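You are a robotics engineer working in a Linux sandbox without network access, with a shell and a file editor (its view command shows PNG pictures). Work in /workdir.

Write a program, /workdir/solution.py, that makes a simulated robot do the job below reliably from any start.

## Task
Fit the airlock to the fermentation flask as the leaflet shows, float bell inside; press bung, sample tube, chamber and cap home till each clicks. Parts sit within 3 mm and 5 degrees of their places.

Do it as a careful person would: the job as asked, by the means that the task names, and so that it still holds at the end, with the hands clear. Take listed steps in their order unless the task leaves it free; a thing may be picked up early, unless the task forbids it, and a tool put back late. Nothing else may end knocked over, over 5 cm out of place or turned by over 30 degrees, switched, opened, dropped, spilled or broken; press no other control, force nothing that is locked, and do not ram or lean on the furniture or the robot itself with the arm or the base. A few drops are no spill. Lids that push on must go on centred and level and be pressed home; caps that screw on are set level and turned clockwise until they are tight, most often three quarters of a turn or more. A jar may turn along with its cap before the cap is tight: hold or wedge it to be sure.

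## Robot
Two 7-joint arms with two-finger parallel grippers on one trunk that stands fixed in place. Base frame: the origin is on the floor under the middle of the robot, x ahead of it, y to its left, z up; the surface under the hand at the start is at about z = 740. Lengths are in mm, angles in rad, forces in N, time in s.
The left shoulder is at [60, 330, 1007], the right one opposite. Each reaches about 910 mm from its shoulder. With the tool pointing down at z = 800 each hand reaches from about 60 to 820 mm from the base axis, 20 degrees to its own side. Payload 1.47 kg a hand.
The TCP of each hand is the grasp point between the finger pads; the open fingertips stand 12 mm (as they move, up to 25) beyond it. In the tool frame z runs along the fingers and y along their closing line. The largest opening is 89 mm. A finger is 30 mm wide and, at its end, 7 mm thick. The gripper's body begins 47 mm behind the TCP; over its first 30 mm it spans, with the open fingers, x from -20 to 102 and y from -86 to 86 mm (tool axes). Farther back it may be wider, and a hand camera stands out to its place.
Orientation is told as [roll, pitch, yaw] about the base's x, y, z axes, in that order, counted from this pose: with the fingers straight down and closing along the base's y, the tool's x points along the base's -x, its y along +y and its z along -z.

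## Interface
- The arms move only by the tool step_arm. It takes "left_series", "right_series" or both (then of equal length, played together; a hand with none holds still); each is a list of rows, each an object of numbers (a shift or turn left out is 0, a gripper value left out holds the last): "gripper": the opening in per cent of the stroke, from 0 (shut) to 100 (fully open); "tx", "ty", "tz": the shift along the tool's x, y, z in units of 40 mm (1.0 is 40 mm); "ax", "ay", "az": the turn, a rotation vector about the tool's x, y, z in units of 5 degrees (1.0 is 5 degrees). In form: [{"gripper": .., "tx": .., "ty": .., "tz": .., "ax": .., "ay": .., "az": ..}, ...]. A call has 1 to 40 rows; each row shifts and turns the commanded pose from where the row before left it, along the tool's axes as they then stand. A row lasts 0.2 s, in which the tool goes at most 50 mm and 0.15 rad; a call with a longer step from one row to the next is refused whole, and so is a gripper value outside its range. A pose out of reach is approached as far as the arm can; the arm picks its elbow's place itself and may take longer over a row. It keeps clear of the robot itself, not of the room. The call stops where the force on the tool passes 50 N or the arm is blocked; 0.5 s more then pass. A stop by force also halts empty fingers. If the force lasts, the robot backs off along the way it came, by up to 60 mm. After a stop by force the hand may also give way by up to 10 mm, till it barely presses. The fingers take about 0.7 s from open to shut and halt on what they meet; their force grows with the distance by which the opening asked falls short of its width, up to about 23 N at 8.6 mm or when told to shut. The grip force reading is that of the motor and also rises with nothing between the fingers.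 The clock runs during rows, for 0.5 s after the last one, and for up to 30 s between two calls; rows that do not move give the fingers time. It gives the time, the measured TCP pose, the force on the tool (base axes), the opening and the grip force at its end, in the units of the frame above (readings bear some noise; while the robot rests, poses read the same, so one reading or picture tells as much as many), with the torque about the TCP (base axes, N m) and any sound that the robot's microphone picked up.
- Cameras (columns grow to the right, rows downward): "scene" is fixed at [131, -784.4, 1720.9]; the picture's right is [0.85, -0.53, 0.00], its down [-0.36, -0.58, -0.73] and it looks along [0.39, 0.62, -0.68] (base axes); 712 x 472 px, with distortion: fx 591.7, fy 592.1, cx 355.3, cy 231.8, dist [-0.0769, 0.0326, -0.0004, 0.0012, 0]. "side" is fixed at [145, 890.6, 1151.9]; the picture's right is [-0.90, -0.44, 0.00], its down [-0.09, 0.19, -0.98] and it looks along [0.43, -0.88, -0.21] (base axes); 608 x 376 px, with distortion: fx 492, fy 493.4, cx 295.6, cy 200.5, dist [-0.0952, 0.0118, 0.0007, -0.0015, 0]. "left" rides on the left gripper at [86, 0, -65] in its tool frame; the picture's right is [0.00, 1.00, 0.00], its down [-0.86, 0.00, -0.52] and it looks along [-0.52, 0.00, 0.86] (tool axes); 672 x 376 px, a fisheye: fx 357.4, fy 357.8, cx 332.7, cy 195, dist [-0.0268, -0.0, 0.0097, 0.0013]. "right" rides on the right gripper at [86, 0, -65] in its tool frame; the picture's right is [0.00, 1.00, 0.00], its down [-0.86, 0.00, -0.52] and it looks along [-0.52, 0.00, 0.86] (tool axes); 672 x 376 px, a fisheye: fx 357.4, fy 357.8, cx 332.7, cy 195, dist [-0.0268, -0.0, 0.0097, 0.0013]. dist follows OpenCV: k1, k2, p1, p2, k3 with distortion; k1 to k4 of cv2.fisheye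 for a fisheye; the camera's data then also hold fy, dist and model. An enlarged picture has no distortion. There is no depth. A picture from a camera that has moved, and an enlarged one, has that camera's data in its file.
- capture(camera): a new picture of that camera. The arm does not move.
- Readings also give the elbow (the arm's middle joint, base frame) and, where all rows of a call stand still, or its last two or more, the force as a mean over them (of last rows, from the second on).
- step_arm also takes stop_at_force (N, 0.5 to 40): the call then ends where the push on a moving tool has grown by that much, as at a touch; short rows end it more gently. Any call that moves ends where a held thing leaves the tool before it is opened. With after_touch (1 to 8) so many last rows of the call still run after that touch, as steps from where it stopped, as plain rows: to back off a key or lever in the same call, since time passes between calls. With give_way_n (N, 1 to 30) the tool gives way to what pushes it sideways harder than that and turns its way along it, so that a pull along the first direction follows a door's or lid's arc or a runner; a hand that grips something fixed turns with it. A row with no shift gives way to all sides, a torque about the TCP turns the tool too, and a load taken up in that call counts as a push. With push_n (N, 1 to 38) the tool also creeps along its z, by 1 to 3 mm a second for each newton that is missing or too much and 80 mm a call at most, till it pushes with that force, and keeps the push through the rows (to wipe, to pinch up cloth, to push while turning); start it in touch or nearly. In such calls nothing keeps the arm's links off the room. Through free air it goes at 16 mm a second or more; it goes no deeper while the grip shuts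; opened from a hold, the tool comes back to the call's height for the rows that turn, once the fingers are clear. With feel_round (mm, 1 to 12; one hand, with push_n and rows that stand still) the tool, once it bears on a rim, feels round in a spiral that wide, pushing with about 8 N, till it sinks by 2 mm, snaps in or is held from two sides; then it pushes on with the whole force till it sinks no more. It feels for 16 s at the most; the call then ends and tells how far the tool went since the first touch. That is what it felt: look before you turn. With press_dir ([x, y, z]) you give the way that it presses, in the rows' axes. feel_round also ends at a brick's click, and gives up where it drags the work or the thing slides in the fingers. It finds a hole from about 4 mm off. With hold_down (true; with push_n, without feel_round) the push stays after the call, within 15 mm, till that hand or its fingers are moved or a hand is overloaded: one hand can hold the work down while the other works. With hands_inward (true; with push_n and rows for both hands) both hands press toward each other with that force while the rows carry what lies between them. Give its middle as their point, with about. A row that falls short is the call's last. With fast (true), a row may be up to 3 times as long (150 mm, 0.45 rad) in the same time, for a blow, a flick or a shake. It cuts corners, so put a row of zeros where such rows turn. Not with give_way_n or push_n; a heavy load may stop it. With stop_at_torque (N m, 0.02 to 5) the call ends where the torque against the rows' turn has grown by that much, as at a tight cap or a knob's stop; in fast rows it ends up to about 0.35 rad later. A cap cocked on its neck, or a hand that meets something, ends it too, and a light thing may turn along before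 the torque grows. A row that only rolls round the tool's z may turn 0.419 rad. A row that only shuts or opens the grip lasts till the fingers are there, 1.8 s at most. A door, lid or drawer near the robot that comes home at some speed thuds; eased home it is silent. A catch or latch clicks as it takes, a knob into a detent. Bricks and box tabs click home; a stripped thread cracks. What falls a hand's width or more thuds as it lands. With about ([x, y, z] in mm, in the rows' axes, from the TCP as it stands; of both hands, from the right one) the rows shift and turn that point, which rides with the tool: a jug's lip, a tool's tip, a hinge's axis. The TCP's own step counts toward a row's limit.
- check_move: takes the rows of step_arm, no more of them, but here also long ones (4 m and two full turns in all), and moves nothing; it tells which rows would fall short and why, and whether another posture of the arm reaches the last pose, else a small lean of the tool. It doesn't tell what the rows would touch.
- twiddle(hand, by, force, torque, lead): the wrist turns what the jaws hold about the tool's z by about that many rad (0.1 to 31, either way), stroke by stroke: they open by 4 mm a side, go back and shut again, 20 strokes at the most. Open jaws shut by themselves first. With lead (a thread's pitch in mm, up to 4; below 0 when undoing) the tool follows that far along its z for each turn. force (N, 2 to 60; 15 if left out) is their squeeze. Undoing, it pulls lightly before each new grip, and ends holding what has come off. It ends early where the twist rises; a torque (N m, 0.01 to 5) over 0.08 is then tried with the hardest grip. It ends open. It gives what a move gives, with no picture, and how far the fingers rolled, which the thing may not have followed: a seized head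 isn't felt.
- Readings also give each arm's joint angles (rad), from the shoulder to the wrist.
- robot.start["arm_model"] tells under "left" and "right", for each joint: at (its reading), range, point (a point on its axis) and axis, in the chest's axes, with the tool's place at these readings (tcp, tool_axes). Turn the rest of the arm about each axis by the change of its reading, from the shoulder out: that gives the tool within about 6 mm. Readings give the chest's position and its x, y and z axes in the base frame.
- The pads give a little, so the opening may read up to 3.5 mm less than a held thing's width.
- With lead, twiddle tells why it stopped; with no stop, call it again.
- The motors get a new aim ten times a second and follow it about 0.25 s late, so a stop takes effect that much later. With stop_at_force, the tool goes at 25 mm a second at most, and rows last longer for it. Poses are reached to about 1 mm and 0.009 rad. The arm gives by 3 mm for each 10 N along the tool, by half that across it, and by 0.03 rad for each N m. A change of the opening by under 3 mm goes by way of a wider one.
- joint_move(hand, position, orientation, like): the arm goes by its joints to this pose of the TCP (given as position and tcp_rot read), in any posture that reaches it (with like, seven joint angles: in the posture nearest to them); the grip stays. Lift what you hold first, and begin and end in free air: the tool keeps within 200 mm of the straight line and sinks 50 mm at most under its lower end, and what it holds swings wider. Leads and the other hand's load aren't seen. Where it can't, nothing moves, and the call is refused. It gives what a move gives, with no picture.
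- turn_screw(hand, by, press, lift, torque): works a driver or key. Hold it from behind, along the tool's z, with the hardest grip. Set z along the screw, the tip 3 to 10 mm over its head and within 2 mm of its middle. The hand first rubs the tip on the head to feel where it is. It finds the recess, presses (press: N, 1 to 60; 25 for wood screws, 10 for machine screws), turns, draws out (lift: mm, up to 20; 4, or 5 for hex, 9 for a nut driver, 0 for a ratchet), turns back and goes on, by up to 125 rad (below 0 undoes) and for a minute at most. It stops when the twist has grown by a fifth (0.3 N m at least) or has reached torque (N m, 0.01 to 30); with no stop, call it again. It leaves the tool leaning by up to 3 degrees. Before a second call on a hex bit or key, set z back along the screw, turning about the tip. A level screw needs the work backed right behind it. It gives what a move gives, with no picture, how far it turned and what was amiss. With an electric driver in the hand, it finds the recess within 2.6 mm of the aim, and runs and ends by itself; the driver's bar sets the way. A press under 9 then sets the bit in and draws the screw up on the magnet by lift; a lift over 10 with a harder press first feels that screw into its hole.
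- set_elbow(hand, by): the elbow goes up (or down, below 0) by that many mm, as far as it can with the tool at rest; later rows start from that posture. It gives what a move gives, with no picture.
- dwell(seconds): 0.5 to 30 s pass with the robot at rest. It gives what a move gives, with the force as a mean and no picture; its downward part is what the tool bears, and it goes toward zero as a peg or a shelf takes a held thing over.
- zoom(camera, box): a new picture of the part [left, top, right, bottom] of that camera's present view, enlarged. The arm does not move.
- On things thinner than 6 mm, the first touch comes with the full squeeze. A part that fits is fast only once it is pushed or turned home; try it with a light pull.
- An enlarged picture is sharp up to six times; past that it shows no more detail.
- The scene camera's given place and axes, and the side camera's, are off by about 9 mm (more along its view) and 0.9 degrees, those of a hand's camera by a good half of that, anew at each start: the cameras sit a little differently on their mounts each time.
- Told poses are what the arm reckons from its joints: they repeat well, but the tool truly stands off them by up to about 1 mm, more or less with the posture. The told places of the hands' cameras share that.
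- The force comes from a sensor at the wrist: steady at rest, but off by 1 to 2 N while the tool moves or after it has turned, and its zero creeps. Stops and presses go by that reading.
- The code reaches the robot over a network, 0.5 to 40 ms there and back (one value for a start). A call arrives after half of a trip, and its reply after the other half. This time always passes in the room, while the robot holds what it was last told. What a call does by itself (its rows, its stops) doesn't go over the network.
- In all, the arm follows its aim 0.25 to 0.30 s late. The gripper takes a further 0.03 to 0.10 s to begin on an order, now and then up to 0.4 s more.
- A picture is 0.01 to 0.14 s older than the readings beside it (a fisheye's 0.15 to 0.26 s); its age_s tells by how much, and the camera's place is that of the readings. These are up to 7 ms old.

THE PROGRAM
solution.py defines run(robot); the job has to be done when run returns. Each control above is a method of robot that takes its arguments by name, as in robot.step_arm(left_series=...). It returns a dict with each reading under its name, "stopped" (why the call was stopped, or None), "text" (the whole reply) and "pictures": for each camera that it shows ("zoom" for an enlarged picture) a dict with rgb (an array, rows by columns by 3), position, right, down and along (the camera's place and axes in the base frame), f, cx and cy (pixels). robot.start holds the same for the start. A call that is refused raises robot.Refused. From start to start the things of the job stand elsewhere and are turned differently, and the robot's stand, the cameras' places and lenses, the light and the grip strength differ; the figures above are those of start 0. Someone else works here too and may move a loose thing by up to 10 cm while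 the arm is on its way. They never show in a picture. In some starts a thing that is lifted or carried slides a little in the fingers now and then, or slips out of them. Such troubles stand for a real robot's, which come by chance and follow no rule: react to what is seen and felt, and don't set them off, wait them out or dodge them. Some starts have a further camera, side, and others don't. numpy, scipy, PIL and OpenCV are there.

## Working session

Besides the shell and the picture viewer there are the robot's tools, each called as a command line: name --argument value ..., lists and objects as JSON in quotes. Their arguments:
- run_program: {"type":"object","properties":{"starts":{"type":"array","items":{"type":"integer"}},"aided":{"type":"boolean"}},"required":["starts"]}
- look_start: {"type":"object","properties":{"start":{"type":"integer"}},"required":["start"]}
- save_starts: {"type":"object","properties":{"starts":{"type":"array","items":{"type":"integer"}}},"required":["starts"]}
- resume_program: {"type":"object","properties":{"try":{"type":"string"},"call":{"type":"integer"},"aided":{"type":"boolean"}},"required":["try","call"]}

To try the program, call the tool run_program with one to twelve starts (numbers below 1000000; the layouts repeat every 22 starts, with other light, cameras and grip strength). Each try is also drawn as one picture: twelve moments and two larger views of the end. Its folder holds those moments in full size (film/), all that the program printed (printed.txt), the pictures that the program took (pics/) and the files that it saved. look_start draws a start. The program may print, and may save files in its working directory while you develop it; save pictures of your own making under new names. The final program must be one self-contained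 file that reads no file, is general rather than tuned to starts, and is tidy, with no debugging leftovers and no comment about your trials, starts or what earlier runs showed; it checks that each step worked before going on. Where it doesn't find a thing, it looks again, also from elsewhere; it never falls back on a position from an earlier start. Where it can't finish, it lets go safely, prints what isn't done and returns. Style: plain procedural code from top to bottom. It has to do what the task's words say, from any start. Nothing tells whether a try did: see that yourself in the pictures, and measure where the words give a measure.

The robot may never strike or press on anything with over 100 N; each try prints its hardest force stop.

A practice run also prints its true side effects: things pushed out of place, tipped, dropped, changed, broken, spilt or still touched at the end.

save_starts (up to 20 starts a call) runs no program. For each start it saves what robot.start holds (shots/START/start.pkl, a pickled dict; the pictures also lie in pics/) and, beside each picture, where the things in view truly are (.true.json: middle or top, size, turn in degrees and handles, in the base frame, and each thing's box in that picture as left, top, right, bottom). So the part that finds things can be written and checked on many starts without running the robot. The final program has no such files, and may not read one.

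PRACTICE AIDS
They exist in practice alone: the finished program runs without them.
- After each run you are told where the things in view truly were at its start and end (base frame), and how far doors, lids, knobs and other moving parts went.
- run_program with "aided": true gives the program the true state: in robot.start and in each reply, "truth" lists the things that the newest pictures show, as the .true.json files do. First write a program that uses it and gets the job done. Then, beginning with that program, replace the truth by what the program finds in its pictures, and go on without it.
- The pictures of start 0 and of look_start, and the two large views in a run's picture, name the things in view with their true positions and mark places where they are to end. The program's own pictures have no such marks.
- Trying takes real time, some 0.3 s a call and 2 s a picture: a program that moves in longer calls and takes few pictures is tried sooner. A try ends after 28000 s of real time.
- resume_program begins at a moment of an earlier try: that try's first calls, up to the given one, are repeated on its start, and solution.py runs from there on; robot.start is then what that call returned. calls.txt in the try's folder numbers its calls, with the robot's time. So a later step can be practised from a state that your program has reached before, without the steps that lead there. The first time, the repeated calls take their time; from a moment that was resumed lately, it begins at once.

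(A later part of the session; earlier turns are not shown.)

```bash
cd /workdir && cat src/d_robot.py src/e_look.py
```

```text
# --------------------------------------------------------------- kinematics

def load_robot(start):
    READINGS.update(start)
    chest, axes = np.array(start["chest position"]), np.array(start["chest axes"])
    for hand in HANDS:
        model, lens = start["arm_model"][hand], start["pictures"][hand]
        ARMS[hand] = dict(
            at=np.array(model["at"]), range=np.array(model["range"]),
            point=model["point"] @ axes + chest, axis=unit(model["axis"] @ axes),
            tcp=model["tcp"] @ axes + chest,
            tool=Rotation.from_matrix((model["tool_axes"] @ axes).T).as_matrix())
        ARMS[hand]["range"][3, 0] = LEAST_BEND
        CAMERAS[hand] = dict(eye=CAMERA_PLACE, axes=CAMERA_AXES, rgb=lens["rgb"], balance=1 / 255,
                             focal=np.array([lens["f"], lens["fy"]]), dist=np.array(lens["dist"]),
                             centre=np.array([lens["cx"], lens["cy"]]))


def arm_frames(hand, q):
    """Tool axes, TCP, joint places and joint axes for a batch of postures."""
    arm, points, axes = ARMS[hand], [], []
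    R, t = np.tile(np.eye(3), (len(q), 1, 1)), np.zeros((len(q), 3))
    for point, axis, change in zip(arm["point"], arm["axis"], (q - arm["at"]).T):
        points.append(R @ point + t)
        axes.append(R @ axis)
        R = R @ Rotation.from_rotvec(change[:, None] * axis).as_matrix()
        t = points[-1] - R @ point
    return R @ arm["tool"], R @ arm["tcp"] + t, np.stack(points, 1), np.stack(axes, 1)


def postures(hand, R, p, seed=None):
    """Joint angles for a batch of tool poses, and whether each pose is reached."""
    arm = ARMS[hand]
    q = np.tile([0, 0.2, 0, 1.5, 0, 0.9, 0] if seed is None else seed, (len(p), 1))
    if seed is None:
        out = (p - 200 * R[:, :, 2] - arm["point"][0]).T
        q[:, 0] = arm["axis"][0, 2] * np.arctan2(out[1], out[0])
        tool, _, _, axes = arm_frames(hand, q)
        q[:, 6] = np.arctan2((np.cross(tool[:, :, 1], R[:, :, 1]) * axes[:, 6]).sum(axis=1),
                             (tool[:, :, 1] * R[:, :, 1]).sum(axis=1))
    ease = np.array([1, 1, 0.3, 1, 1, 1, 1])
    for _ in range(25):
        tool, tcp, points, axes = arm_frames(hand, q)
        miss = np.hstack([(p - tcp) / 300, rotvec(R @ tool.transpose(0, 2, 1))])
        J = np.dstack([np.cross(axes, tcp[:, None] - points) / 300, axes]) * ease[:, None]
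        gain = np.linalg.solve(J.transpose(0, 2, 1) @ J + 1e-3 * np.eye(6), miss[..., None])
        step = (J @ gain)[..., 0] * ease
        if np.abs(step).max() < 1e-4:
            break
        step /= np.maximum(np.abs(step).max(axis=1, keepdims=True) / 0.4, 1)
        q = np.clip(q + step, arm["range"][:, 0] + 0.1, arm["range"][:, 1] - 0.1)
    return q, np.linalg.norm(miss, axis=1) < 3e-3


def strain(q):
    """A cost for postures near the arm's limits, its full stretch or its wrist's dead point."""
    return (np.maximum(0.9 - q[..., 3], 0) * 4 + np.maximum(q[..., 3] - 2.7, 0) * 4
            + np.maximum(0.4 - q[..., 5], 0) * 4 + 0.2 * q[..., 4] ** 2 + 0.05 * q[..., 6] ** 2
            + np.maximum(np.abs(q[..., 6]) - 2.4, 0) * 4)


# ---------------------------------------------------------------- clearance

def obstacles(*without):
    clouds = [skin(name) @ R.T + p for name, (R, p) in PLACES.items() if name not in without]
    return cKDTree(np.vstack(clouds + CLUTTER + [np.zeros((1, 3))]), 32, False, balanced_tree=False)


def hand_balls(opening):
    """Balls (x, y, z, radius) that cover the fingers, and balls that cover the rest of the hand."""
    y, tip = opening / 2, fingertip(opening)
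    fingers = [(x, y + 3.5, tip - back, 3.5) for x in (-12, -4, 4, 12) for back in (3, 11, 20)]
    fingers += [(x, y + 7, tip - back, 9) for x in (-7, 7) for back in (22, 36)]
    body = [(0, y + 12, tip - 50, 17), (0, 35 + 0.39 * opening, -67, 19), (0, 28, -72, 29),
            (0, 20, -105, 38), (0, 14, -140, 44), (0, 0, -180, 50), (0, 0, -225, 52),
            (-46, 0, -96, 26), (-46, 0, -120, 26), (94, 0, -78, 26), (60, 0, -100, 14)]
    return [np.vstack([balls, np.multiply(balls, [1, -1, 1, 1])]) for balls in (fingers, body)]


def load_balls(name, R, p):
    depth = np.linspace(0, length_of(name), 12)
    return np.column_stack([p - depth[:, None] * R[:, 2], np.maximum(width_at(name, depth) / 2, 8)])


def gap(tree, centres, radii, floor=TABLE):
    free = tree.query(centres, distance_upper_bound=np.max(radii) + 90, eps=0.05)[0]
    return (np.minimum(free, centres[..., 2] - floor) - radii).min(axis=-1)


def hand_gaps(R, p, opening, tree, load=None):
    """For each tool pose, the room round the fingers with their load and round the hand."""
    fingers, body = hand_balls(opening)
    if load is not None:
        fingers = np.vstack([fingers, load_balls(*load)])
    return [gap(tree, balls[:, :3] @ R.transpose(0, 2, 1) + p[:, None], balls[:, 3], floor)
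            for balls, floor in ((fingers, TABLE), (body, TABLE - 13))]


def clearances(hand, q, opening, tree, load=None):
    """For each posture, the room round the fingers with their load and round the rest of the arm.

    The arm also has to keep off both shoulders and the other hand's parking place.
    """
    R, p, joints, axes = arm_frames(hand, q)
    fingers, body = hand_gaps(R, p, opening, tree, load)
    wrist = joints[:, 5]
    back = axes[:, 4] * np.sign((axes[:, 4] * (joints[:, 3] - wrist)).sum(axis=1, keepdims=True))
    ways = np.stack([back, SIDE[hand] * axes[:, 5], p - 247 * R[:, :, 2] - wrist], axis=1)
    arm = gap(tree, wrist[:, None] + ARM_BALLS[:, :3] @ ways, ARM_BALLS[:, 3] + 10)
    posts = np.array([ARMS["left"]["point"][0], ARMS["right"]["point"][0],
                      PARKING * [1, -SIDE[hand], 1]])
    apart = np.linalg.norm((np.stack([wrist, p])[:, :, None] - posts)[..., :2], axis=-1)
    return fingers, np.min([body, arm, apart.min(axis=(0, 2)) - 170], axis=0)


# ------------------------------------------------------------------- motion

def act(robot, control, **arguments):
    reply = getattr(robot, control)(**arguments)
    READINGS.update(reply)
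    SOUNDS.append(str(reply.get("heard")))
    return reply


def tool_pose(hand):
    R = Rotation.from_euler("xyz", READINGS[hand + "_tcp_rot"]).as_matrix() * [-1, 1, -1]
    return R, np.array(READINGS[hand + "_position"], float)


def force_on(hand):
    return np.array(READINGS[hand + "_wrist_force"], float)


def held_pose(hand):
    (tool, tcp), (_, R, p) = tool_pose(hand), HELD[hand]
    return tool @ R, tool @ p + tcp


def lose_load(hand):
    """Note that the held part has fallen, somewhere under the hand."""
    if hand in HELD:
        name = HELD.pop(hand)[0]
        PLACES[name] = tilted(90), np.r_[tool_pose(hand)[1][:2], TABLE]
        LOST.add(name)


def follow(robot, hand, poses, guard=None):
    """Play the steps from each pose to the next. Returns whether the guard felt a touch."""
    rows = []
    for (R0, p0), (R1, p1) in zip(poses, poses[1:]):
        row = np.r_[(p1 - p0) @ R0 / 40, np.degrees(rotvec(R0.T @ R1)) / 5]
        rows.append(dict(zip(("tx", "ty", "tz", "ax", "ay", "az"), row.tolist())))
    options = dict(stop_at_force=guard) if guard else {}
    rows += [] if guard else [{}]
    for k in range(0, len(rows), 40):
        stopped = act(robot, "step_arm", **{hand + "_series": rows[k:k + 40]}, **options)["stopped"]
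        if stopped and "as was asked" in stopped:
            return True
        if stopped:
            if "left the tool" in stopped:
                lose_load(hand)
            raise Trouble(stopped)
    return False


def move(robot, hand, R, p, pace=25, guard=None):
    """Go straight to a pose, by pace mm a row."""
    R0, p0 = tool_pose(hand)
    spin = rotvec(R @ R0.T)
    count = int(max(np.linalg.norm(p - p0) / pace, np.linalg.norm(spin) / 0.1)) + 1
    poses = [(turn(k * spin) @ R0, p0 + k * (p - p0)) for k in np.linspace(0, 1, count + 1)]
    return follow(robot, hand, poses, guard)


def shift(robot, hand, by, pace=25, guard=None):
    R, p = tool_pose(hand)
    return move(robot, hand, R, p + by, pace, guard)


def settle(robot, hand, R, p, within=0.6):
    """Take up what is left of the way to a pose close by."""
    for _ in range(4):
        now, at = tool_pose(hand)
        if np.linalg.norm(at - p) < within and np.linalg.norm(rotvec(R @ now.T)) < within / 100:
            return
        if np.linalg.norm(at - p) > 25:
            break
        move(robot, hand, R, p)
    if np.linalg.norm(tool_pose(hand)[1] - p) > 2 + within:
        SHUNNED.append(R)
        raise Trouble("the arm does not reach its aim")


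def set_fingers(robot, hand, opening):
    act(robot, "step_arm", **{hand + "_series": [dict(gripper=min(100 * opening / STROKE, 100))]})


def change_posture(robot, hand, R, p):
    q = postures(hand, R[None], p[None])[0][0]
    orientation = Rotation.from_matrix(R * [-1, 1, -1]).as_euler("xyz")
    stopped = act(robot, "joint_move", hand=hand, position=p.tolist(),
                  orientation=orientation.tolist(), like=q.tolist())["stopped"]
    if stopped:
        raise Trouble(stopped)


def ways_up(hand, R, p):
    """Postures at a pose and at places above it, some drawn in toward the shoulder."""
    inward = unit((ARMS[hand]["point"][0] - p) * [1, 1, 0])
    offsets = [(0, 0), (50, 0), (110, 0), (180, 0), (260, 0), (340, 0), (60, 70), (150, 70),
               (250, 110), (350, 150)]
    places = np.array([p + rise * UP + pull * inward for rise, pull in offsets])
    seed = postures(hand, R[None], p[None])[0][0]
    q, reached = postures(hand, np.tile(R, (len(places), 1, 1)), places, seed)
    return np.vstack([q[0], q[1:][(reached & (places[:, 2] < 1230))[1:]]])


def leg_costs(hand, starts, ends, tree, least):
    """The cost of going by the joints from each of starts to each of ends."""
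    k = np.linspace(0, 1, 14 if len(starts) > 1 and len(ends) > 1 else 8)[:, None]
    q = starts[:, None, None] * (1 - k) + ends[None, :, None] * k
    flat, shape = q.reshape(-1, 7), q.shape[:3]
    room = np.minimum(*clearances(hand, flat, READINGS[hand + "_opening"], tree, HELD.get(hand)))
    steps = np.linalg.norm(np.diff(arm_frames(hand, flat)[1].reshape(*shape, 3), axis=2), axis=-1)
    crowding = (np.maximum(90 - room, 0) / 25) ** 2 + strain(flat)
    blocked = (room < least).reshape(shape).any(axis=2)
    return (steps.sum(axis=2) + 20) * (1 + crowding.reshape(shape).mean(axis=2)) + 1e6 * blocked


def sweep(robot, hand, corners):
    """Take the tool along the way that it goes when the joints turn from posture to posture."""
    q = np.vstack([np.linspace(a, b, 60) for a, b in zip(corners, corners[1:])])
    axes, places = arm_frames(hand, q)[:2]
    turns = np.linalg.norm(rotvec(axes[1:] @ axes[:-1].transpose(0, 2, 1)), axis=1)
    rows = np.cumsum(np.r_[0, np.maximum(np.linalg.norm(np.diff(places, axis=0), axis=1) / 35,
                                         turns / 0.11)])
    pace = np.minimum(np.arange(int(rows[-1]) + 3) + 1, 3)
    marks = np.cumsum(np.r_[0, np.minimum(pace, pace[::-1])])
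    q = np.column_stack([np.interp(marks / marks[-1] * rows[-1], rows, joint) for joint in q.T])
    follow(robot, hand, list(zip(*arm_frames(hand, q)[:2])))


def arm_room(hand, R, p, tree):
    """The room round the arm if it goes to a pose with its elbow as that now stands."""
    q = postures(hand, R[None], p[None], READINGS[hand + "_joint angles"])[0]
    return clearances(hand, q, 0, tree)[1][0]


def travel(robot, hand, R, p):
    """Go to a pose through free air, up and over whatever stands in the way."""
    tree, starts, ends = obstacles(), ways_up(hand, *tool_pose(hand)), ways_up(hand, R, p)
    room = clearances(hand, np.array([starts[0], ends[0]]), READINGS[hand + "_opening"], tree,
                      HELD.get(hand))
    least = np.minimum(np.minimum(*room) - 3, 25)
    cost = (leg_costs(hand, starts[:1], starts, tree, least[0]).T
            + leg_costs(hand, starts, ends, tree, least.min())
            + leg_costs(hand, ends, ends[:1], tree, least[1]).T)
    if cost.min() >= 1e6:
        SHUNNED.append(R)
        raise Trouble("there is no free way for the arm")
    i, j = np.unravel_index(cost.argmin(), cost.shape)
    sweep(robot, hand, [starts[0], starts[i], ends[j]])
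    if arm_room(hand, R, p, tree) < min(room[1][1] - 5, 30):
        act(robot, "set_elbow", hand=hand, by=200)
        if arm_room(hand, R, p, tree) < min(room[1][1] - 10, 15):
            SHUNNED.append(R)
            raise Trouble("the elbow has swung too far")
    if j > 0:
        sweep(robot, hand, [ends[j], ends[0]])
    settle(robot, hand, R, p, within=2)


def back_off(robot, hand):
    """Raise a hand clear of all on the table, and bring its elbow back if that has swung far."""
    R, p = tool_pose(hand)
    clear = 1130 + (length_of(HELD[hand][0]) / 2 if hand in HELD else 0)
    places = p + np.arange(0, max(clear - p[2], 1), 10)[:, None] * UP
    q, reached = postures(hand, np.tile(R, (len(places), 1, 1)), places)
    k = max(np.cumprod(reached).sum() - 2, 0)
    if k > 0:
        move(robot, hand, R, places[k], 20)
    if places[k, 2] > clear - 40 and np.abs(q[k] - READINGS[hand + "_joint angles"]).max() > 0.8:
        for pose in (tool_pose(hand), park_pose(hand)):
            with suppress(robot.Refused):
                return change_posture(robot, hand, *pose)


def park_pose(hand):
    return tool_axes(45 * SIDE[hand], 10), PARKING * [1, SIDE[hand], 1]


def park(robot, hand):
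    if np.linalg.norm(tool_pose(hand)[1] - park_pose(hand)[1]) > 30:
        travel(robot, hand, *park_pose(hand))


def reach(robot, hand, R, p):
    park(robot, HANDS[hand == "left"])
    travel(robot, hand, R, p)


# ------------------------------------------------------------------ cameras

def viewpoint(hand, tool, tcp, load, opening):
    """Where a hand's camera looks at this pose of the tool, and what may hide things from it."""
    camera = CAMERAS[hand]
    things = {name: pose for name, pose in PLACES.items() if name not in LOST}
    if load:
        things[load[0]] = tool @ load[1], tool @ load[2] + tcp
    return dict(camera, eye=tool @ camera["eye"] + tcp, axes=tool @ camera["axes"], things=things,
                tool=(tool, tcp), fingers=finger_boxes(opening))


def present_view(hand):
    return viewpoint(hand, *tool_pose(hand), HELD.get(hand), READINGS[hand + "_opening"])


def take_picture(robot, hand, box=None):
    """A hand camera's view with its picture, whole or of this box."""
    if box is not None:
        picture = act(robot, "zoom", camera=hand, box=[int(v) for v in box])["pictures"]["zoom"]
        return dict(present_view(hand), rgb=picture["rgb"], focal=np.full(2, picture["f"]),
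                    centre=np.array([picture["cx"], picture["cy"]]), dist=None)
    rgb = act(robot, "capture", camera=hand)["pictures"][hand]["rgb"]
    bluish = rgb[(rgb[..., 2] > 1.12 * rgb[..., 0] + 2) & (rgb[..., 2] > 50)]
    if len(bluish) > rgb.size / 15:
        CAMERAS[hand]["balance"] = TABLE_COLOUR / np.median(bluish, axis=0)
    return dict(present_view(hand), rgb=rgb)


def close_up(robot, hand, points, margin):
    """An enlarged view of these points and of margin mm round them."""
    view = present_view(hand)
    size = np.array(view["rgb"].shape[1::-1])
    uv = np.clip(project(view, points), 0, size)
    pad = margin * view["focal"][0] / np.linalg.norm(points - view["eye"], axis=1)[:, None]
    low, high = (uv - pad).min(axis=0), (uv + pad).max(axis=0)
    half = np.clip((high - low).max() / 2, 56, size[1] / 2)
    middle = np.clip((low + high) / 2, half, size - half)
    return take_picture(robot, hand, np.r_[middle - half, middle + half])


def calibrate_camera(robot, hand):
    """Find how the camera sits on its mount from where it sees the open fingers."""
    views = []
    for side, box in ((-1, (80, 226, 230, 376)), (1, (435, 226, 585, 376))):
        views.append(dict(take_picture(robot, hand, box), eye=CAMERA_PLACE, axes=CAMERA_AXES,
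                          ends=FINGER_EDGES * [1, side, 1]))
    right, down, along = CAMERA_AXES.T
    shifts = np.vstack([lattice(14 * right, 14 * down, 29) + d * along for d in range(-24, 25, 3)])
    scores = sum(edge_score(view, segments(view["ends"], 5), UPRIGHT, np.zeros(3), 5, shifts)
                 for view in views)
    R, p, share = refine(views, lambda view, R, p: segments(view["ends"], 16), UPRIGHT,
                         shifts[scores.argmax()], twists(5 * np.eye(3), np.eye(3)),
                         (14, 10, 6, 4, 2.5, 2.5, 2.5))
    if share > 0.75:
        CAMERAS[hand].update(eye=(CAMERA_PLACE - p) @ R, axes=R.T @ CAMERA_AXES)
    return share > 0.75
```

```bash
cd /workdir && cat src/f_fit.py
```

```text
# ------------------------------------------------------------ finding things

def fit(view, name, guesses, a, b, freedom, keep=3):
    """The best pose of a thing in a view, and how well its edges bear it out (0 to 1).

    Each guessed pose is tried at shifts of up to a and b, and the best few are refined.
    The rows of freedom are the twists that the pose may then make.
    """
    scale = view["focal"][0] / np.linalg.norm(guesses[0][1] - view["eye"])
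    span = scale * max(np.linalg.norm(a), np.linalg.norm(b))
    blur = 2 if span < 25 or scale < 2.5 else 3 if span < 45 else 5
    shifts = lattice(a, b, int(np.clip(span / blur, 2, 22)) * 2 + 1)
    rough = []
    for R, p in guesses:
        scores = edge_score(view, outline(name, view, R, p, 30, False), R, p, blur, shifts)
        for _ in range(keep):
            best = shifts[scores.argmax()]
            rough.append((scores.max(), R, p + best))
            scores[np.linalg.norm(shifts - best, axis=1) * scale < 2 * blur] = 0
    fine, edges = [], partial(outline, name)
    for _, R, p in sorted(rough, key=lambda entry: -entry[0])[:keep] + [(0, *guesses[0])]:
        R, p, share = refine([view], partial(edges, holes=False), R, p, freedom,
                             (2 * blur, 1.5 * blur, 4, 2.5, 2.5))
        fine.append((R, p, share))
    R, p, share = max(fine, key=lambda entry: entry[2])
    if name == "bung":
        R = max((R @ yawed(spin) for spin in range(0, 360, 6)),
                key=lambda R: edge_score(view, edges(view, R, p), R, p, 3)[0])
        return refine([view], edges, R, p, np.vstack([freedom, twists(turns=[5 * R[:, 2]])]),
                      (6, 4, 2.5, 2.5))
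    return R, p, share


def colour_mask(view, name, glare=0.0):
    """The pixels that have the colour of the table or of a thing, which glare may have paled."""
    if "hsv" not in view:
        rgb = cv2.GaussianBlur(view["rgb"].astype(np.float32), (0, 0), 1) * view["balance"]
        view["hsv"] = cv2.split(cv2.cvtColor(np.float32(rgb), cv2.COLOR_RGB2HSV))
    hue, saturation, value = view["hsv"]
    if name == "table":
        return (hue > 185) & (hue < 245) & (saturation > 0.18) & (value > 0.2)
    if name in HUES:
        low, high, least = HUES[name]
        return ((hue - low) % 360 < high - low) & (saturation > least - glare) & (value > 0.15)
    if name == "chamber":
        ground = cv2.morphologyEx(cv2.blur(value, (5, 5)), cv2.MORPH_OPEN, np.ones((51, 51)))
        return (hue > 185) & (hue < 245) & (saturation > 0.1) & (value > 1.17 * ground)
    return (saturation < 0.2) & (value > 0.36)


def hull_of(uv):
    hull = cv2.convexHull(np.float32(uv))
    moments = cv2.moments(hull)
    area = moments["m00"] + 1e-6
    return hull, area, np.array([moments["m10"], moments["m01"]]) / area


def resting_poses(name, fallen):
    """The ways a thing may rest, each as its axes and the height of the middle of its top."""
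    if name == "stand":
        return [(yawed(yaw), TABLE + length_of(name)) for yaw in range(0, 180, 10)]
    poses = [(UPRIGHT, TABLE + length_of("stand") + HANGING[name])] if name == "tube" else []
    for tilt in RESTS.get(name, [0]):
        if fallen or tilt == 0:
            yaws = range(0, 360, 4 if name in HANGING else 12) if tilt % 180 else [0]
            poses += [(yawed(yaw) @ tilted(tilt), rest_height(name, tilt)) for yaw in yaws]
    return poses


def coloured_points(name):
    points = skin(name, radius_of(name) / 4)
    if name == "flask":
        return points[np.hypot(points[:, 0], points[:, 1]) > RING_RADIUS + 6]
    return points[points[:, 2] >= -HANGING[name]] if name == "tube" else points


def shows_colour(view, name, R, p):
    points = coloured_points(name) * [0.85, 0.85, 1] @ R.T + p
    uv = project(view, points[shown(view, name, points)])
    return (name not in HUES or len(uv) < len(points) / 4
            or sample(np.float32(colour_mask(view, name, 0.2)), uv).mean() > 0.3)


def silhouette(view, name, R, p):
    return np.int32(hull_of(project(view, skin(name, 8) @ R.T + p))[0])


def blob_guesses(view, name, fallen):
    """For each patch of a thing's colour on the table, the poses in which the thing would cover it."""
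    points, rests = coloured_points(name), resting_poses(name, fallen)
    mask, ground = np.uint8(colour_mask(view, name)), np.uint8(colour_mask(view, "table"))
    for other, pose in view["things"].items():
        cv2.fillPoly(ground, [silhouette(view, other, *pose)], 1)
        if name not in HUES:
            for uv in np.int32(project(view, skin(other) @ pose[0].T + pose[1])):
                cv2.circle(mask, uv.tolist(), 3, 0, -1)
    mask = cv2.morphologyEx(mask, cv2.MORPH_OPEN, np.ones((3, 3)))
    middle, clutter, found = points.mean(axis=0), obstacles(*PLACES), []
    for contour in cv2.findContours(mask, cv2.RETR_EXTERNAL, cv2.CHAIN_APPROX_NONE)[0]:
        hull, area, centre = hull_of(contour)
        around = contour[:, 0] + 6 * unit(contour[:, 0] - centre)
        around = np.int32(around[in_picture(view, around)])
        if area < 20 or ground[around[:, 1], around[:, 0]].sum() < len(contour) / 5:
            continue
        poses = []
        for R, z in rests:
            level = z + R[2] @ middle
            p = at_height(view, centre, level) - R @ middle
            model, size, offset = hull_of(project(view, points @ R.T + p))
            p = p + at_height(view, centre, level) - at_height(view, offset, level)
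            common = cv2.intersectConvexConvex(hull, model + np.float32(centre - offset))[0]
            poses.append((common / (area + size - common), R, p))
            if not 0.1 < area / size < 5:
                break
        best, R, p = max(poses, key=lambda pose: pose[0], default=(0, UPRIGHT, UP))
        best -= 0.4 * (clutter.query(R @ middle + p)[0] < 12)
        if best > 0.4:
            poses.sort(key=lambda pose: -pose[0])
            found.append((best, [(R, p) for overlap, R, p in poses if overlap > 0.8 * poses[0][0]]))
    return [poses for _, poses in sorted(found, key=lambda entry: -entry[0])[:3]]


def seat_of(name):
    base, aside, above = SEAT[name]
    return PLACES[base][1] + aside * PLACES[base][0][:, 0] + above * UP


def seat_guesses(name, highest):
    """The poses in which a part would stand in its seat, up to this far from home."""
    return [(UPRIGHT, seat_of(name) + height * UP) for height in np.arange(0, max(highest, 0) + 2, 2)]


def holder_guesses(name):
    """The poses in which a part would hang in the stand."""
    if name not in HANGING or "stand" in LOST:
        return []
    R, p = PLACES["stand"]
    tops = [p + R @ [x, 0, HANGING[name]] for x in (STAND_HOLE, -STAND_HOLE)]
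    taken = [PLACES[other][1] for other in HANGING if other in PLACES and other not in LOST]
    return [[(UPRIGHT, top)] for top in tops if all(np.hypot(*(top - t)[:2]) > 15 for t in taken)]


def landmarks(name, R, p):
    """Points that span what is to be seen of a thing."""
    points = skin(name, radius_of(name) / 2)
    if name in HANGING and R[2, 2] > 0.9:
        points = points[points[:, 2] > -min(HANGING[name], 60) - 1]
    return points @ R.T + p


def fit_resting(view, name, guesses, span):
    """Fit a thing that rests on something, up to span mm from one of the guessed poses.

    From close by, its size in the picture tells its height better than the arm's readings do.
    """
    x, y = np.eye(3)[:2]
    firm, loose = (twists([3 * x, 3 * y, give * UP], [5 * UP] + [tip * x, tip * y] * (name in SEAT))
                   for give, tip in ((0.5, 0.5), (3, 0.7)))
    R, p, share = fit(view, name, guesses, span * x, span * y, firm)
    ray = p - view["eye"]
    near = np.linalg.norm(ray) < 300 and name != "tube"
    best = R, p, share + (-0.03 if near else 0.1)
    for farther in (0, 0.015, -0.015, 0.03, -0.03):
        freed = refine([view], partial(outline, name), R, p + farther * ray, loose)
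        if freed[2] > best[2] and np.linalg.norm(freed[1] - p) < (12 if near else 7):
            best = freed
    return best if best[1] is not p else (R, p, share)


def right_way_round(view, name, R, p):
    """A hollow part's pose, turned end for end if the end that faces the camera calls for it.

    The cap's open end shows an inner rim, and the bell's is much darker in places.
    """
    twins = [(R, p), (R @ tilted(180), p - length_of(name) * R[:, 2])]
    facing, turned = sorted(twins, key=lambda pose: angle(pose[0][:, 2], view["eye"] - pose[1]))
    if name == "cap":
        hollow = edge_score(view, circle(0, 17.6, -1.4, 1), *facing, 1.3)[0] > 0.5
    else:
        disc = np.vstack([spokes(24) * r for r in (2, 4, 6, 8)]) @ facing[0].T + facing[1]
        image = cv2.GaussianBlur(view["rgb"].astype(np.float32), (0, 0), 1.5).sum(axis=2)
        dark, bright = np.percentile(sample(image, project(view, disc)) + 30, [10, 90])
        hollow = bright > 1.3 * dark
    return turned if hollow else facing


def in_sight(hand, name, R, p):
    view = present_view(hand)
    return (angle(middle_of(name, R, p) - view["eye"], view["axes"][:, 2]) < 40
            and shown(view, name, landmarks(name, R, p)).mean() > 0.6)


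def look_for(robot, hand, name, guesses, span):
    """Look closely for a thing about the guessed poses. Returns its pose and how well it fits."""
    view = close_up(robot, hand, np.vstack([landmarks(name, *pose) for pose in guesses]), span)
    R, p, share = fit_resting(view, name, guesses, span)
    return R, p, share * (len(outline(name, view, R, p)[0]) > 40 and shows_colour(view, name, R, p))


def note_place(name, R, p):
    """Note where a thing is. The parts that sit on it go along."""
    PLACES[name] = R, p
    LOST.discard(name)
    for part in FITTED:
        if SEAT[part][0] == name:
            note_place(part, PLACES[part][0], seat_of(part))


def search(robot, hand, view, name, fallen):
    """Find a thing anywhere in a wide view."""
    found = []
    places = blob_guesses(view, name, fallen) + holder_guesses(name)
    if fallen and name == list(SEAT)[len(FITTED)] and "flask" not in LOST:
        places.append(seat_guesses(name, 12))
    for guesses in places:
        if not in_sight(hand, name, *guesses[0]):
            continue
        lying = abs(guesses[0][0][2, 2]) < 0.9
        R, p, share = look_for(robot, hand, name, guesses, 30 if lying and name in HANGING else 10)
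        if lying and share > 0.3:
            R, p, share = look_for(robot, hand, name, [(R, p)], 6)
        found.append((share, R, p))
        if share > 0.75:
            break
    share, R, p = max(found, key=lambda entry: entry[0], default=(0, None, None))
    if share > GOOD_FIT:
        note_place(name, R, p)


def map_clutter(views):
    """Fill with points the space over the table that no view shows to be free.

    What the views cannot bound from above is a leaflet, which leans back from its front edge.
    """
    grid = np.moveaxis(np.mgrid[300:1100:12, -700:900:12, TABLE + 4:TABLE + 290:12], 0, -1)
    free, seen = np.zeros(grid.shape[:3], bool), np.zeros(grid.shape[:2], bool)
    for view in views:
        mask = np.uint8(colour_mask(view, "table"))
        for name, (R, p) in PLACES.items():
            hull = silhouette(view, name, R, p)
            cv2.polylines(cv2.fillPoly(mask, [hull], 1), [hull], True, 1, 12)
        mask = cv2.erode(cv2.medianBlur(mask, 5), np.ones((5, 5)))
        uv, (tool, tcp) = project(view, grid), view["tool"]
        free |= in_picture(view, uv) & (sample(mask, uv) > 0)
        hidden = behind_boxes(view["fingers"], (view["eye"] - tcp) @ tool,
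                              (grid[:, :, 0].reshape(-1, 3) - tcp) @ tool).reshape(seen.shape)
        seen |= in_picture(view, uv[:, :, 0]) & ~ndimage.binary_dilation(hidden, iterations=3)
    bare = np.argwhere(ndimage.binary_erosion(free[:, :, 0], iterations=2))[:, ::-1]
    top = cv2.convexHull(np.int32(np.vstack([bare, bare + [0, 40]])))
    seen = ndimage.maximum_filter1d(seen, 21, axis=0, origin=10)
    seen &= cv2.fillPoly(np.zeros(seen.shape, np.uint8), [top], 1) > 0
    endless = seen & ~free.any(axis=2)
    ceiling = TABLE + np.where(endless, 15 + LEAFLET_SLOPE * 12 * np.cumsum(endless, axis=0), 300)
    filled = (np.cumsum(free, axis=2) == 0) & seen[..., None] & (grid[..., 2] < ceiling[..., None])
    CLUTTER[:] = [grid[filled]]
```

```bash
cd /workdir && cat src/g_plan.py
```

```text
# ----------------------------------------------------------------- planning

def pose_costs(hand, R, p, offsets, opening, tree, load=None):
    """For a batch of tool poses, the cost of being at each and at these offsets from it."""
    fingers, body = hand_gaps(R, p, opening, tree, load)
    cost = IMPOSSIBLE * ((fingers < 0) | (body < 6))
    cost += 3 * sum(np.exp(-(rotvec(R @ bad.T) ** 2).sum(axis=1) / 0.6) for bad in SHUNNED) ** 4
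    for offset in offsets:
        k = cost < IMPOSSIBLE
        if k.any():
            q, reached = postures(hand, R[k], (p + offset)[k])
            fingers, body = clearances(hand, q, opening, tree, load)
            crowding = (np.maximum(50 - body, 0) / 20) ** 2 + (np.maximum(20 - fingers, 0) / 15) ** 2
            cost[k] += ((strain(q) + crowding) / len(offsets)
                        + IMPOSSIBLE * (~reached | (fingers < 0) | (body < 6)))
    return cost


def overlook(robot, point, azimuth, hands=HANDS, height=430, leans=(0, 15, 30, 45)):
    """Have a hand's camera look down on a point from this height. Returns the hand, if one can."""
    options, tree = [], obstacles()
    for lean in leans:
        for turned in (0, -40, 40):
            R = tool_axes(azimuth + turned, 31 + lean)
            eye = point + height * (UP - np.tan(np.radians(lean)) * heading(azimuth + turned))
            options.append((R, eye - R @ CAMERA_PLACE, abs(lean) / 10 + abs(turned) / 30))
    R, p, bias = map(np.array, zip(*options))
    costs = np.array([bias + pose_costs(hand, R, p, [0], STROKE, tree, HELD.get(hand))
                      + np.linalg.norm(tool_pose(hand)[1] - point) / 500 for hand in hands])
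    h, k = np.unravel_index(costs.argmin(), costs.shape)
    if costs[h, k] < IMPOSSIBLE:
        reach(robot, hands[h], R[k], p[k])
        return hands[h]


def in_hand(name, tool, tcp, R, p):
    return name, tool.T @ R, (p - tcp) @ tool


def lean_of(load):
    """The angle between the fingers and the held part's axis, toward the camera's side."""
    axis = load[1][:, 2]
    return np.degrees(np.arctan2(axis[0], -axis[2]))


def finger_reach(load):
    """How far below the held part's top the fingers reach."""
    name, R, p = load
    tip = fingertip(2 * radius_of(name))
    return max((p - [x, 0, z]) @ R[:, 2] for x in (-15, 15) for z in (tip, tip - 40))


def release_top(load):
    """Where the top of a held part is once it is as far into its seat as the fingers allow."""
    name = load[0]
    short = finger_reach(load) + 1.5 - SEAT[name][2] if name in ("tube", "bell") else 0
    return seat_of(name) + max(short, 0) * UP


def entry_top(name):
    """Where the top of a part is when its lower end meets what it goes into."""
    return seat_of(name) + (length_of(name) - SEAT[name][2]) * UP


def stand_offs(hand, load):
    """The least shifts from a part's entry, in the tool frame, at which the camera sees its seat."""
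    name, tool = load[0], tool_axes(0, lean_of(load))
    base = SEAT[name][0]
    seat = skin(base, 5)
    seat = seat[seat[:, 2] > -1] + PLACES[base][1]
    found = {}
    for distance in range(15, 160, 15):
        for azimuth in (180, 135, 225, 90, 270):
            offset = 35 * UP + distance * heading(azimuth)
            tcp = entry_top(name) + offset - tool @ load[2]
            view = viewpoint(hand, tool, tcp, load, 2 * radius_of(name))
            view["things"] = {name: view["things"][name]}
            if azimuth not in found and shown(view, base, seat).mean() > 0.95:
                found[azimuth] = offset @ tool
        if len(found) > 1:
            break
    return list(found.values())


def placing_on_flask(hand, load, tree):
    """The cost, tool axes and stand-off of the best way to bring a held part into its seat."""
    name, lean, top = load[0], lean_of(load), release_top(load)
    overreach = finger_reach(load) - FINGER_ROOM.get(name, np.inf)
    best = IMPOSSIBLE, None, None
    if LEANS[0] < lean < LEANS[1] and (overreach < 2 or name == "tube"):
        tools = np.array([tool_axes(azimuth, lean) for azimuth in range(0, 360, 15)])
        for offset in stand_offs(hand, load)[:2]:
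            way = [0, entry_top(name) - top + tools @ offset]
            costs = pose_costs(hand, tools, top - tools @ load[2], way, 2 * radius_of(name) + 10, tree)
            costs += (lean / 30) ** 2 + np.linalg.norm(offset) / 50
            if costs.min() < best[0]:
                best = costs.min(), tools[costs.argmin()], tools[costs.argmin()] @ offset
    return best


def placing_on_table(hand, load, tree):
    """The cost, tool axes and TCP of the best way to set a held part down for a better grip.

    The nearer to upright it then rests the better, and its top may not point at the robot.
    """
    name, R, p = load
    spots = np.mgrid[430:700:30, -300:301:30, TABLE:TABLE + 1].reshape(3, -1).T
    merit = (np.minimum(tree.query(spots + 20 * UP)[0], 170)
             - 0.2 * np.linalg.norm(spots[:, :2] - [540, 40 * SIDE[hand]], axis=1))
    spot, middle = spots[merit.argmax()], middle_of(name, R, p)
    for rank, tilt in enumerate(RESTS[name] + (50,)):
        tools = np.array([tool_axes(azimuth, lean_of(load) - sign * tilt)
                          for azimuth in range(0, 360, 15) for sign in (1, -1)])
        tools = tools[(tools @ R[:, 2])[:, 0] > -0.1]
        tcps = spot - tools @ middle
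        tcps[:, 2] = rest_height(name, tilt) + 2 - tools[:, 2] @ p
        costs = pose_costs(hand, tools, tcps, [0, 50 * UP], 2 * radius_of(name) + 10, tree)
        if costs.min() < IMPOSSIBLE:
            return costs.min() + REGRIP * (rank + 1), tools[costs.argmin()], tcps[costs.argmin()]
    return IMPOSSIBLE, None, None


def pad_point(limits):
    """Where on the pads to take a part's axis, as (x, distance from the fingertips, margin).

    Each limit is a direction in the tool frame and how far the fingers may reach that way.
    """
    x, back = np.mgrid[-12:12.1:0.5, 0:20.1:0.5].reshape(2, -1)
    margin = np.minimum(back, 0.8 * (15 - np.abs(x)))
    for way, most in limits:
        corner = 15 * abs(way[0]) - x * way[0] + np.maximum(back * way[2], (back - 40) * way[2])
        margin[corner > most] = -1
    k = (margin + 0.02 * back - 0.02 * np.abs(x)).argmax()
    return x[k], back[k], margin[k]


def grasps(name, lean, depth):
    """Tool axes, TCPs and pad margins of the grips round a part at this lean and depth.

    Where they can, the fingers leave room for the seat or, to turn the part over, for the table.
    """
    (R, p), width, pads, found = PLACES[name], width_at(name, depth), {}, []
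    frame, middle = yawed(bearing(R[:, 2])) @ tilted(angle(R[:, 2], UP)), p - depth * R[:, 2]
    outward, _, upward = tool_axes(0, lean)
    room = (-upward, FINGER_ROOM.get(name, np.inf) - depth)
    if R[2, 2] < -0.7:
        room = (outward * np.sign(lean), width / 2 - 2)
    for tool in frame @ np.array([tool_axes(spin, lean) for spin in range(0, 360, 10)]):
        if tool[2, 2] < -0.3 and abs(tool[2, 1]) < 0.4:
            table = (-tool[2], middle[2] - TABLE - 1 - abs(tool[2, 1]) * (width / 2 + 13))
            key = tuple(np.round(tool[2] * 25))
            if key not in pads:
                pads[key] = max(pad_point([table, room]), pad_point([table]),
                                key=lambda pad: pad[2] >= 2.5)
            x, back, margin = pads[key]
            if margin >= 2.5:
                found.append((tool, middle - tool @ [x, 0, fingertip(width) - back], margin))
    return [np.array(column) for column in zip(*found)]


def hangs(name):
    """Whether a part hangs in the stand."""
    return (name in HANGING and name in PLACES and name not in FITTED
            and PLACES[name][1][2] > TABLE + length_of("stand"))


def lift_of(name):
    """How far a part has to rise to come free."""
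    return length_of(name) - HANGING[name] + 25 if hangs(name) else 50


def plan_grasp(name):
    """The hand, tool axes, TCP and opening of the grip that gets a part farthest, if there is any."""
    (R, p), tree, options = PLACES[name], obstacles(name), []
    aloft = p[2] - rest_height(name, angle(R[:, 2], UP))
    if aloft < 3:
        R, p = PLACES[name] = R, p - aloft * UP
    for rank, depth in enumerate(GRIP[name]):
        for lean in range(-180, 180, 10):
            found = grasps(name, lean, depth)
            for spare in (18, 9) if found else ():
                tools, tcps, margins = found
                opening = width_at(name, depth) + spare
                fingers, body = hand_gaps(tools, tcps, opening, tree)
                k = (fingers > 0) & (body > 6)
                bias = (2 * rank + 30 / spare + 3 * np.maximum(4.5 - margins, 0)
                        + 8 * abs(tools[:, 2, 1]) + 5 * np.minimum(tools[:, 2, 0], 0) ** 2)
                onward = (lean / 30) ** 2 if LEANS[0] < lean < LEANS[1] else REGRIP
                options += [(bias[k].min() + onward, hand, opening, tools[k], tcps[k], bias[k])
                            for hand in HANDS if k.any()]
    best = (IMPOSSIBLE,)
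    for least, hand, opening, tools, tcps, bias in sorted(options, key=lambda option: option[0]):
        if least > best[0]:
            break
        way = [0, -25 * tools[:, :, 2], -80 * tools[:, :, 2], lift_of(name) * UP]
        costs = bias + pose_costs(hand, tools, tcps, way, opening, tree)
        k = costs.argmin()
        if costs[k] < best[0]:
            load = in_hand(name, tools[k], tcps[k], R, p)
            onward = placing_on_flask(hand, load, tree)[0]
            if onward >= IMPOSSIBLE and best[0] > costs[k] + REGRIP:
                onward = placing_on_table(hand, load, tree)[0]
            if costs[k] + onward < best[0]:
                best = costs[k] + onward, hand, tools[k], tcps[k], opening
    return best[1:]


def tip_poses(tilts, opening):
    """Tool axes all round at these tilts, each with the way from the TCP to the lowest fingertip edge."""
    tilts, azimuths = np.repeat(tilts, 24), np.tile(range(0, 360, 15), len(tilts))
    tools = np.array([tool_axes(*angles) for angles in zip(azimuths, tilts)])
    return tools, tools[:, :, 2] * fingertip(opening) - tools[:, :, 0] * 15 * np.sign(tilts)[:, None]


def plan_push(name):
    """The hand, tool axes, TCP and shift with which shut fingertips push a part into the open."""
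    (R, p), options = PLACES[name], []
    everything, others, fixed = obstacles(), obstacles(name), obstacles(name, "bell", "cap")
    points, (tools, toes) = skin(name, 5) @ R.T + p, tip_poses((0, 20, 40, 60, -25), 0)
    for way in spokes(24):
        room = [fixed.query(points + d * way)[0].min() for d in (0, 7, 15, 35, 50, 70)]
        for count, stroke in ((3, 15), (4, 35), (6, 70)):
            if min(room[1:count]) < min(room[0], 10) - 1.5:
                break
            goal = p + stroke * way
            merit = (min(others.query(goal)[0], 70) / 7 + 2 * abs(way @ R[:, 2])
                     - np.linalg.norm(goal[:2] - [560, 0]) / 50)
            for share in (0.5, 0.3, 0.1) if name in HANGING else (0.5,):
                spot = p - share * length_of(name) * R[:, 2]
                in_line = points[np.abs((points - spot) @ np.cross(way, UP)) < 12]
                for lead in (10, 20):
                    toe = spot + way * (((in_line - spot) @ way).min() - lead)
                    tcps, push = np.r_[toe[:2], TABLE + 2] - toes, (lead + stroke) * way
                    fingers, body = hand_gaps(tools, tcps, 0, everything)
                    options += [(merit + min(body[k], 30) / 10, tools[k], tcps[k], push)
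                                for k in np.flatnonzero((fingers > 0) & (body > 6))]
    options.sort(key=lambda option: -option[0])
    for first in range(0, len(options), 300):
        merits, tools, tcps, pushes = map(np.array, zip(*options[first:first + 300]))
        way = [pushes, pushes / 2, 0, 60 * UP, pushes + 60 * UP]
        costs = np.array([pose_costs(hand, tools, tcps, way, 0, others) for hand in HANDS]) - merits
        h, k = np.unravel_index(costs.argmin(), costs.shape)
        if costs[h, k] < REGRIP:
            return HANDS[h], tools[k], tcps[k], pushes[k]
    raise Trouble(f"no hand can get at the {name}")


def plan_press(name, opening):
    """The hand, tool axes and TCP with which the fingertips stand just over a part's top."""
    tools, toes = tip_poses((0, 15, 30, 45), opening)
    tcps, tilts = PLACES[name][1] + 6 * UP - toes, np.arccos(-tools[:, 2, 2])
    costs = np.array([pose_costs(hand, tools, tcps, [0, 50 * UP], opening, obstacles()) + 4 * tilts
                      for hand in HANDS])
    h, k = np.unravel_index(costs.argmin(), costs.shape)
    if costs[h, k] >= IMPOSSIBLE:
        raise Trouble(f"no hand can press on the {name}")
    return HANDS[h], tools[k], tcps[k]
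```

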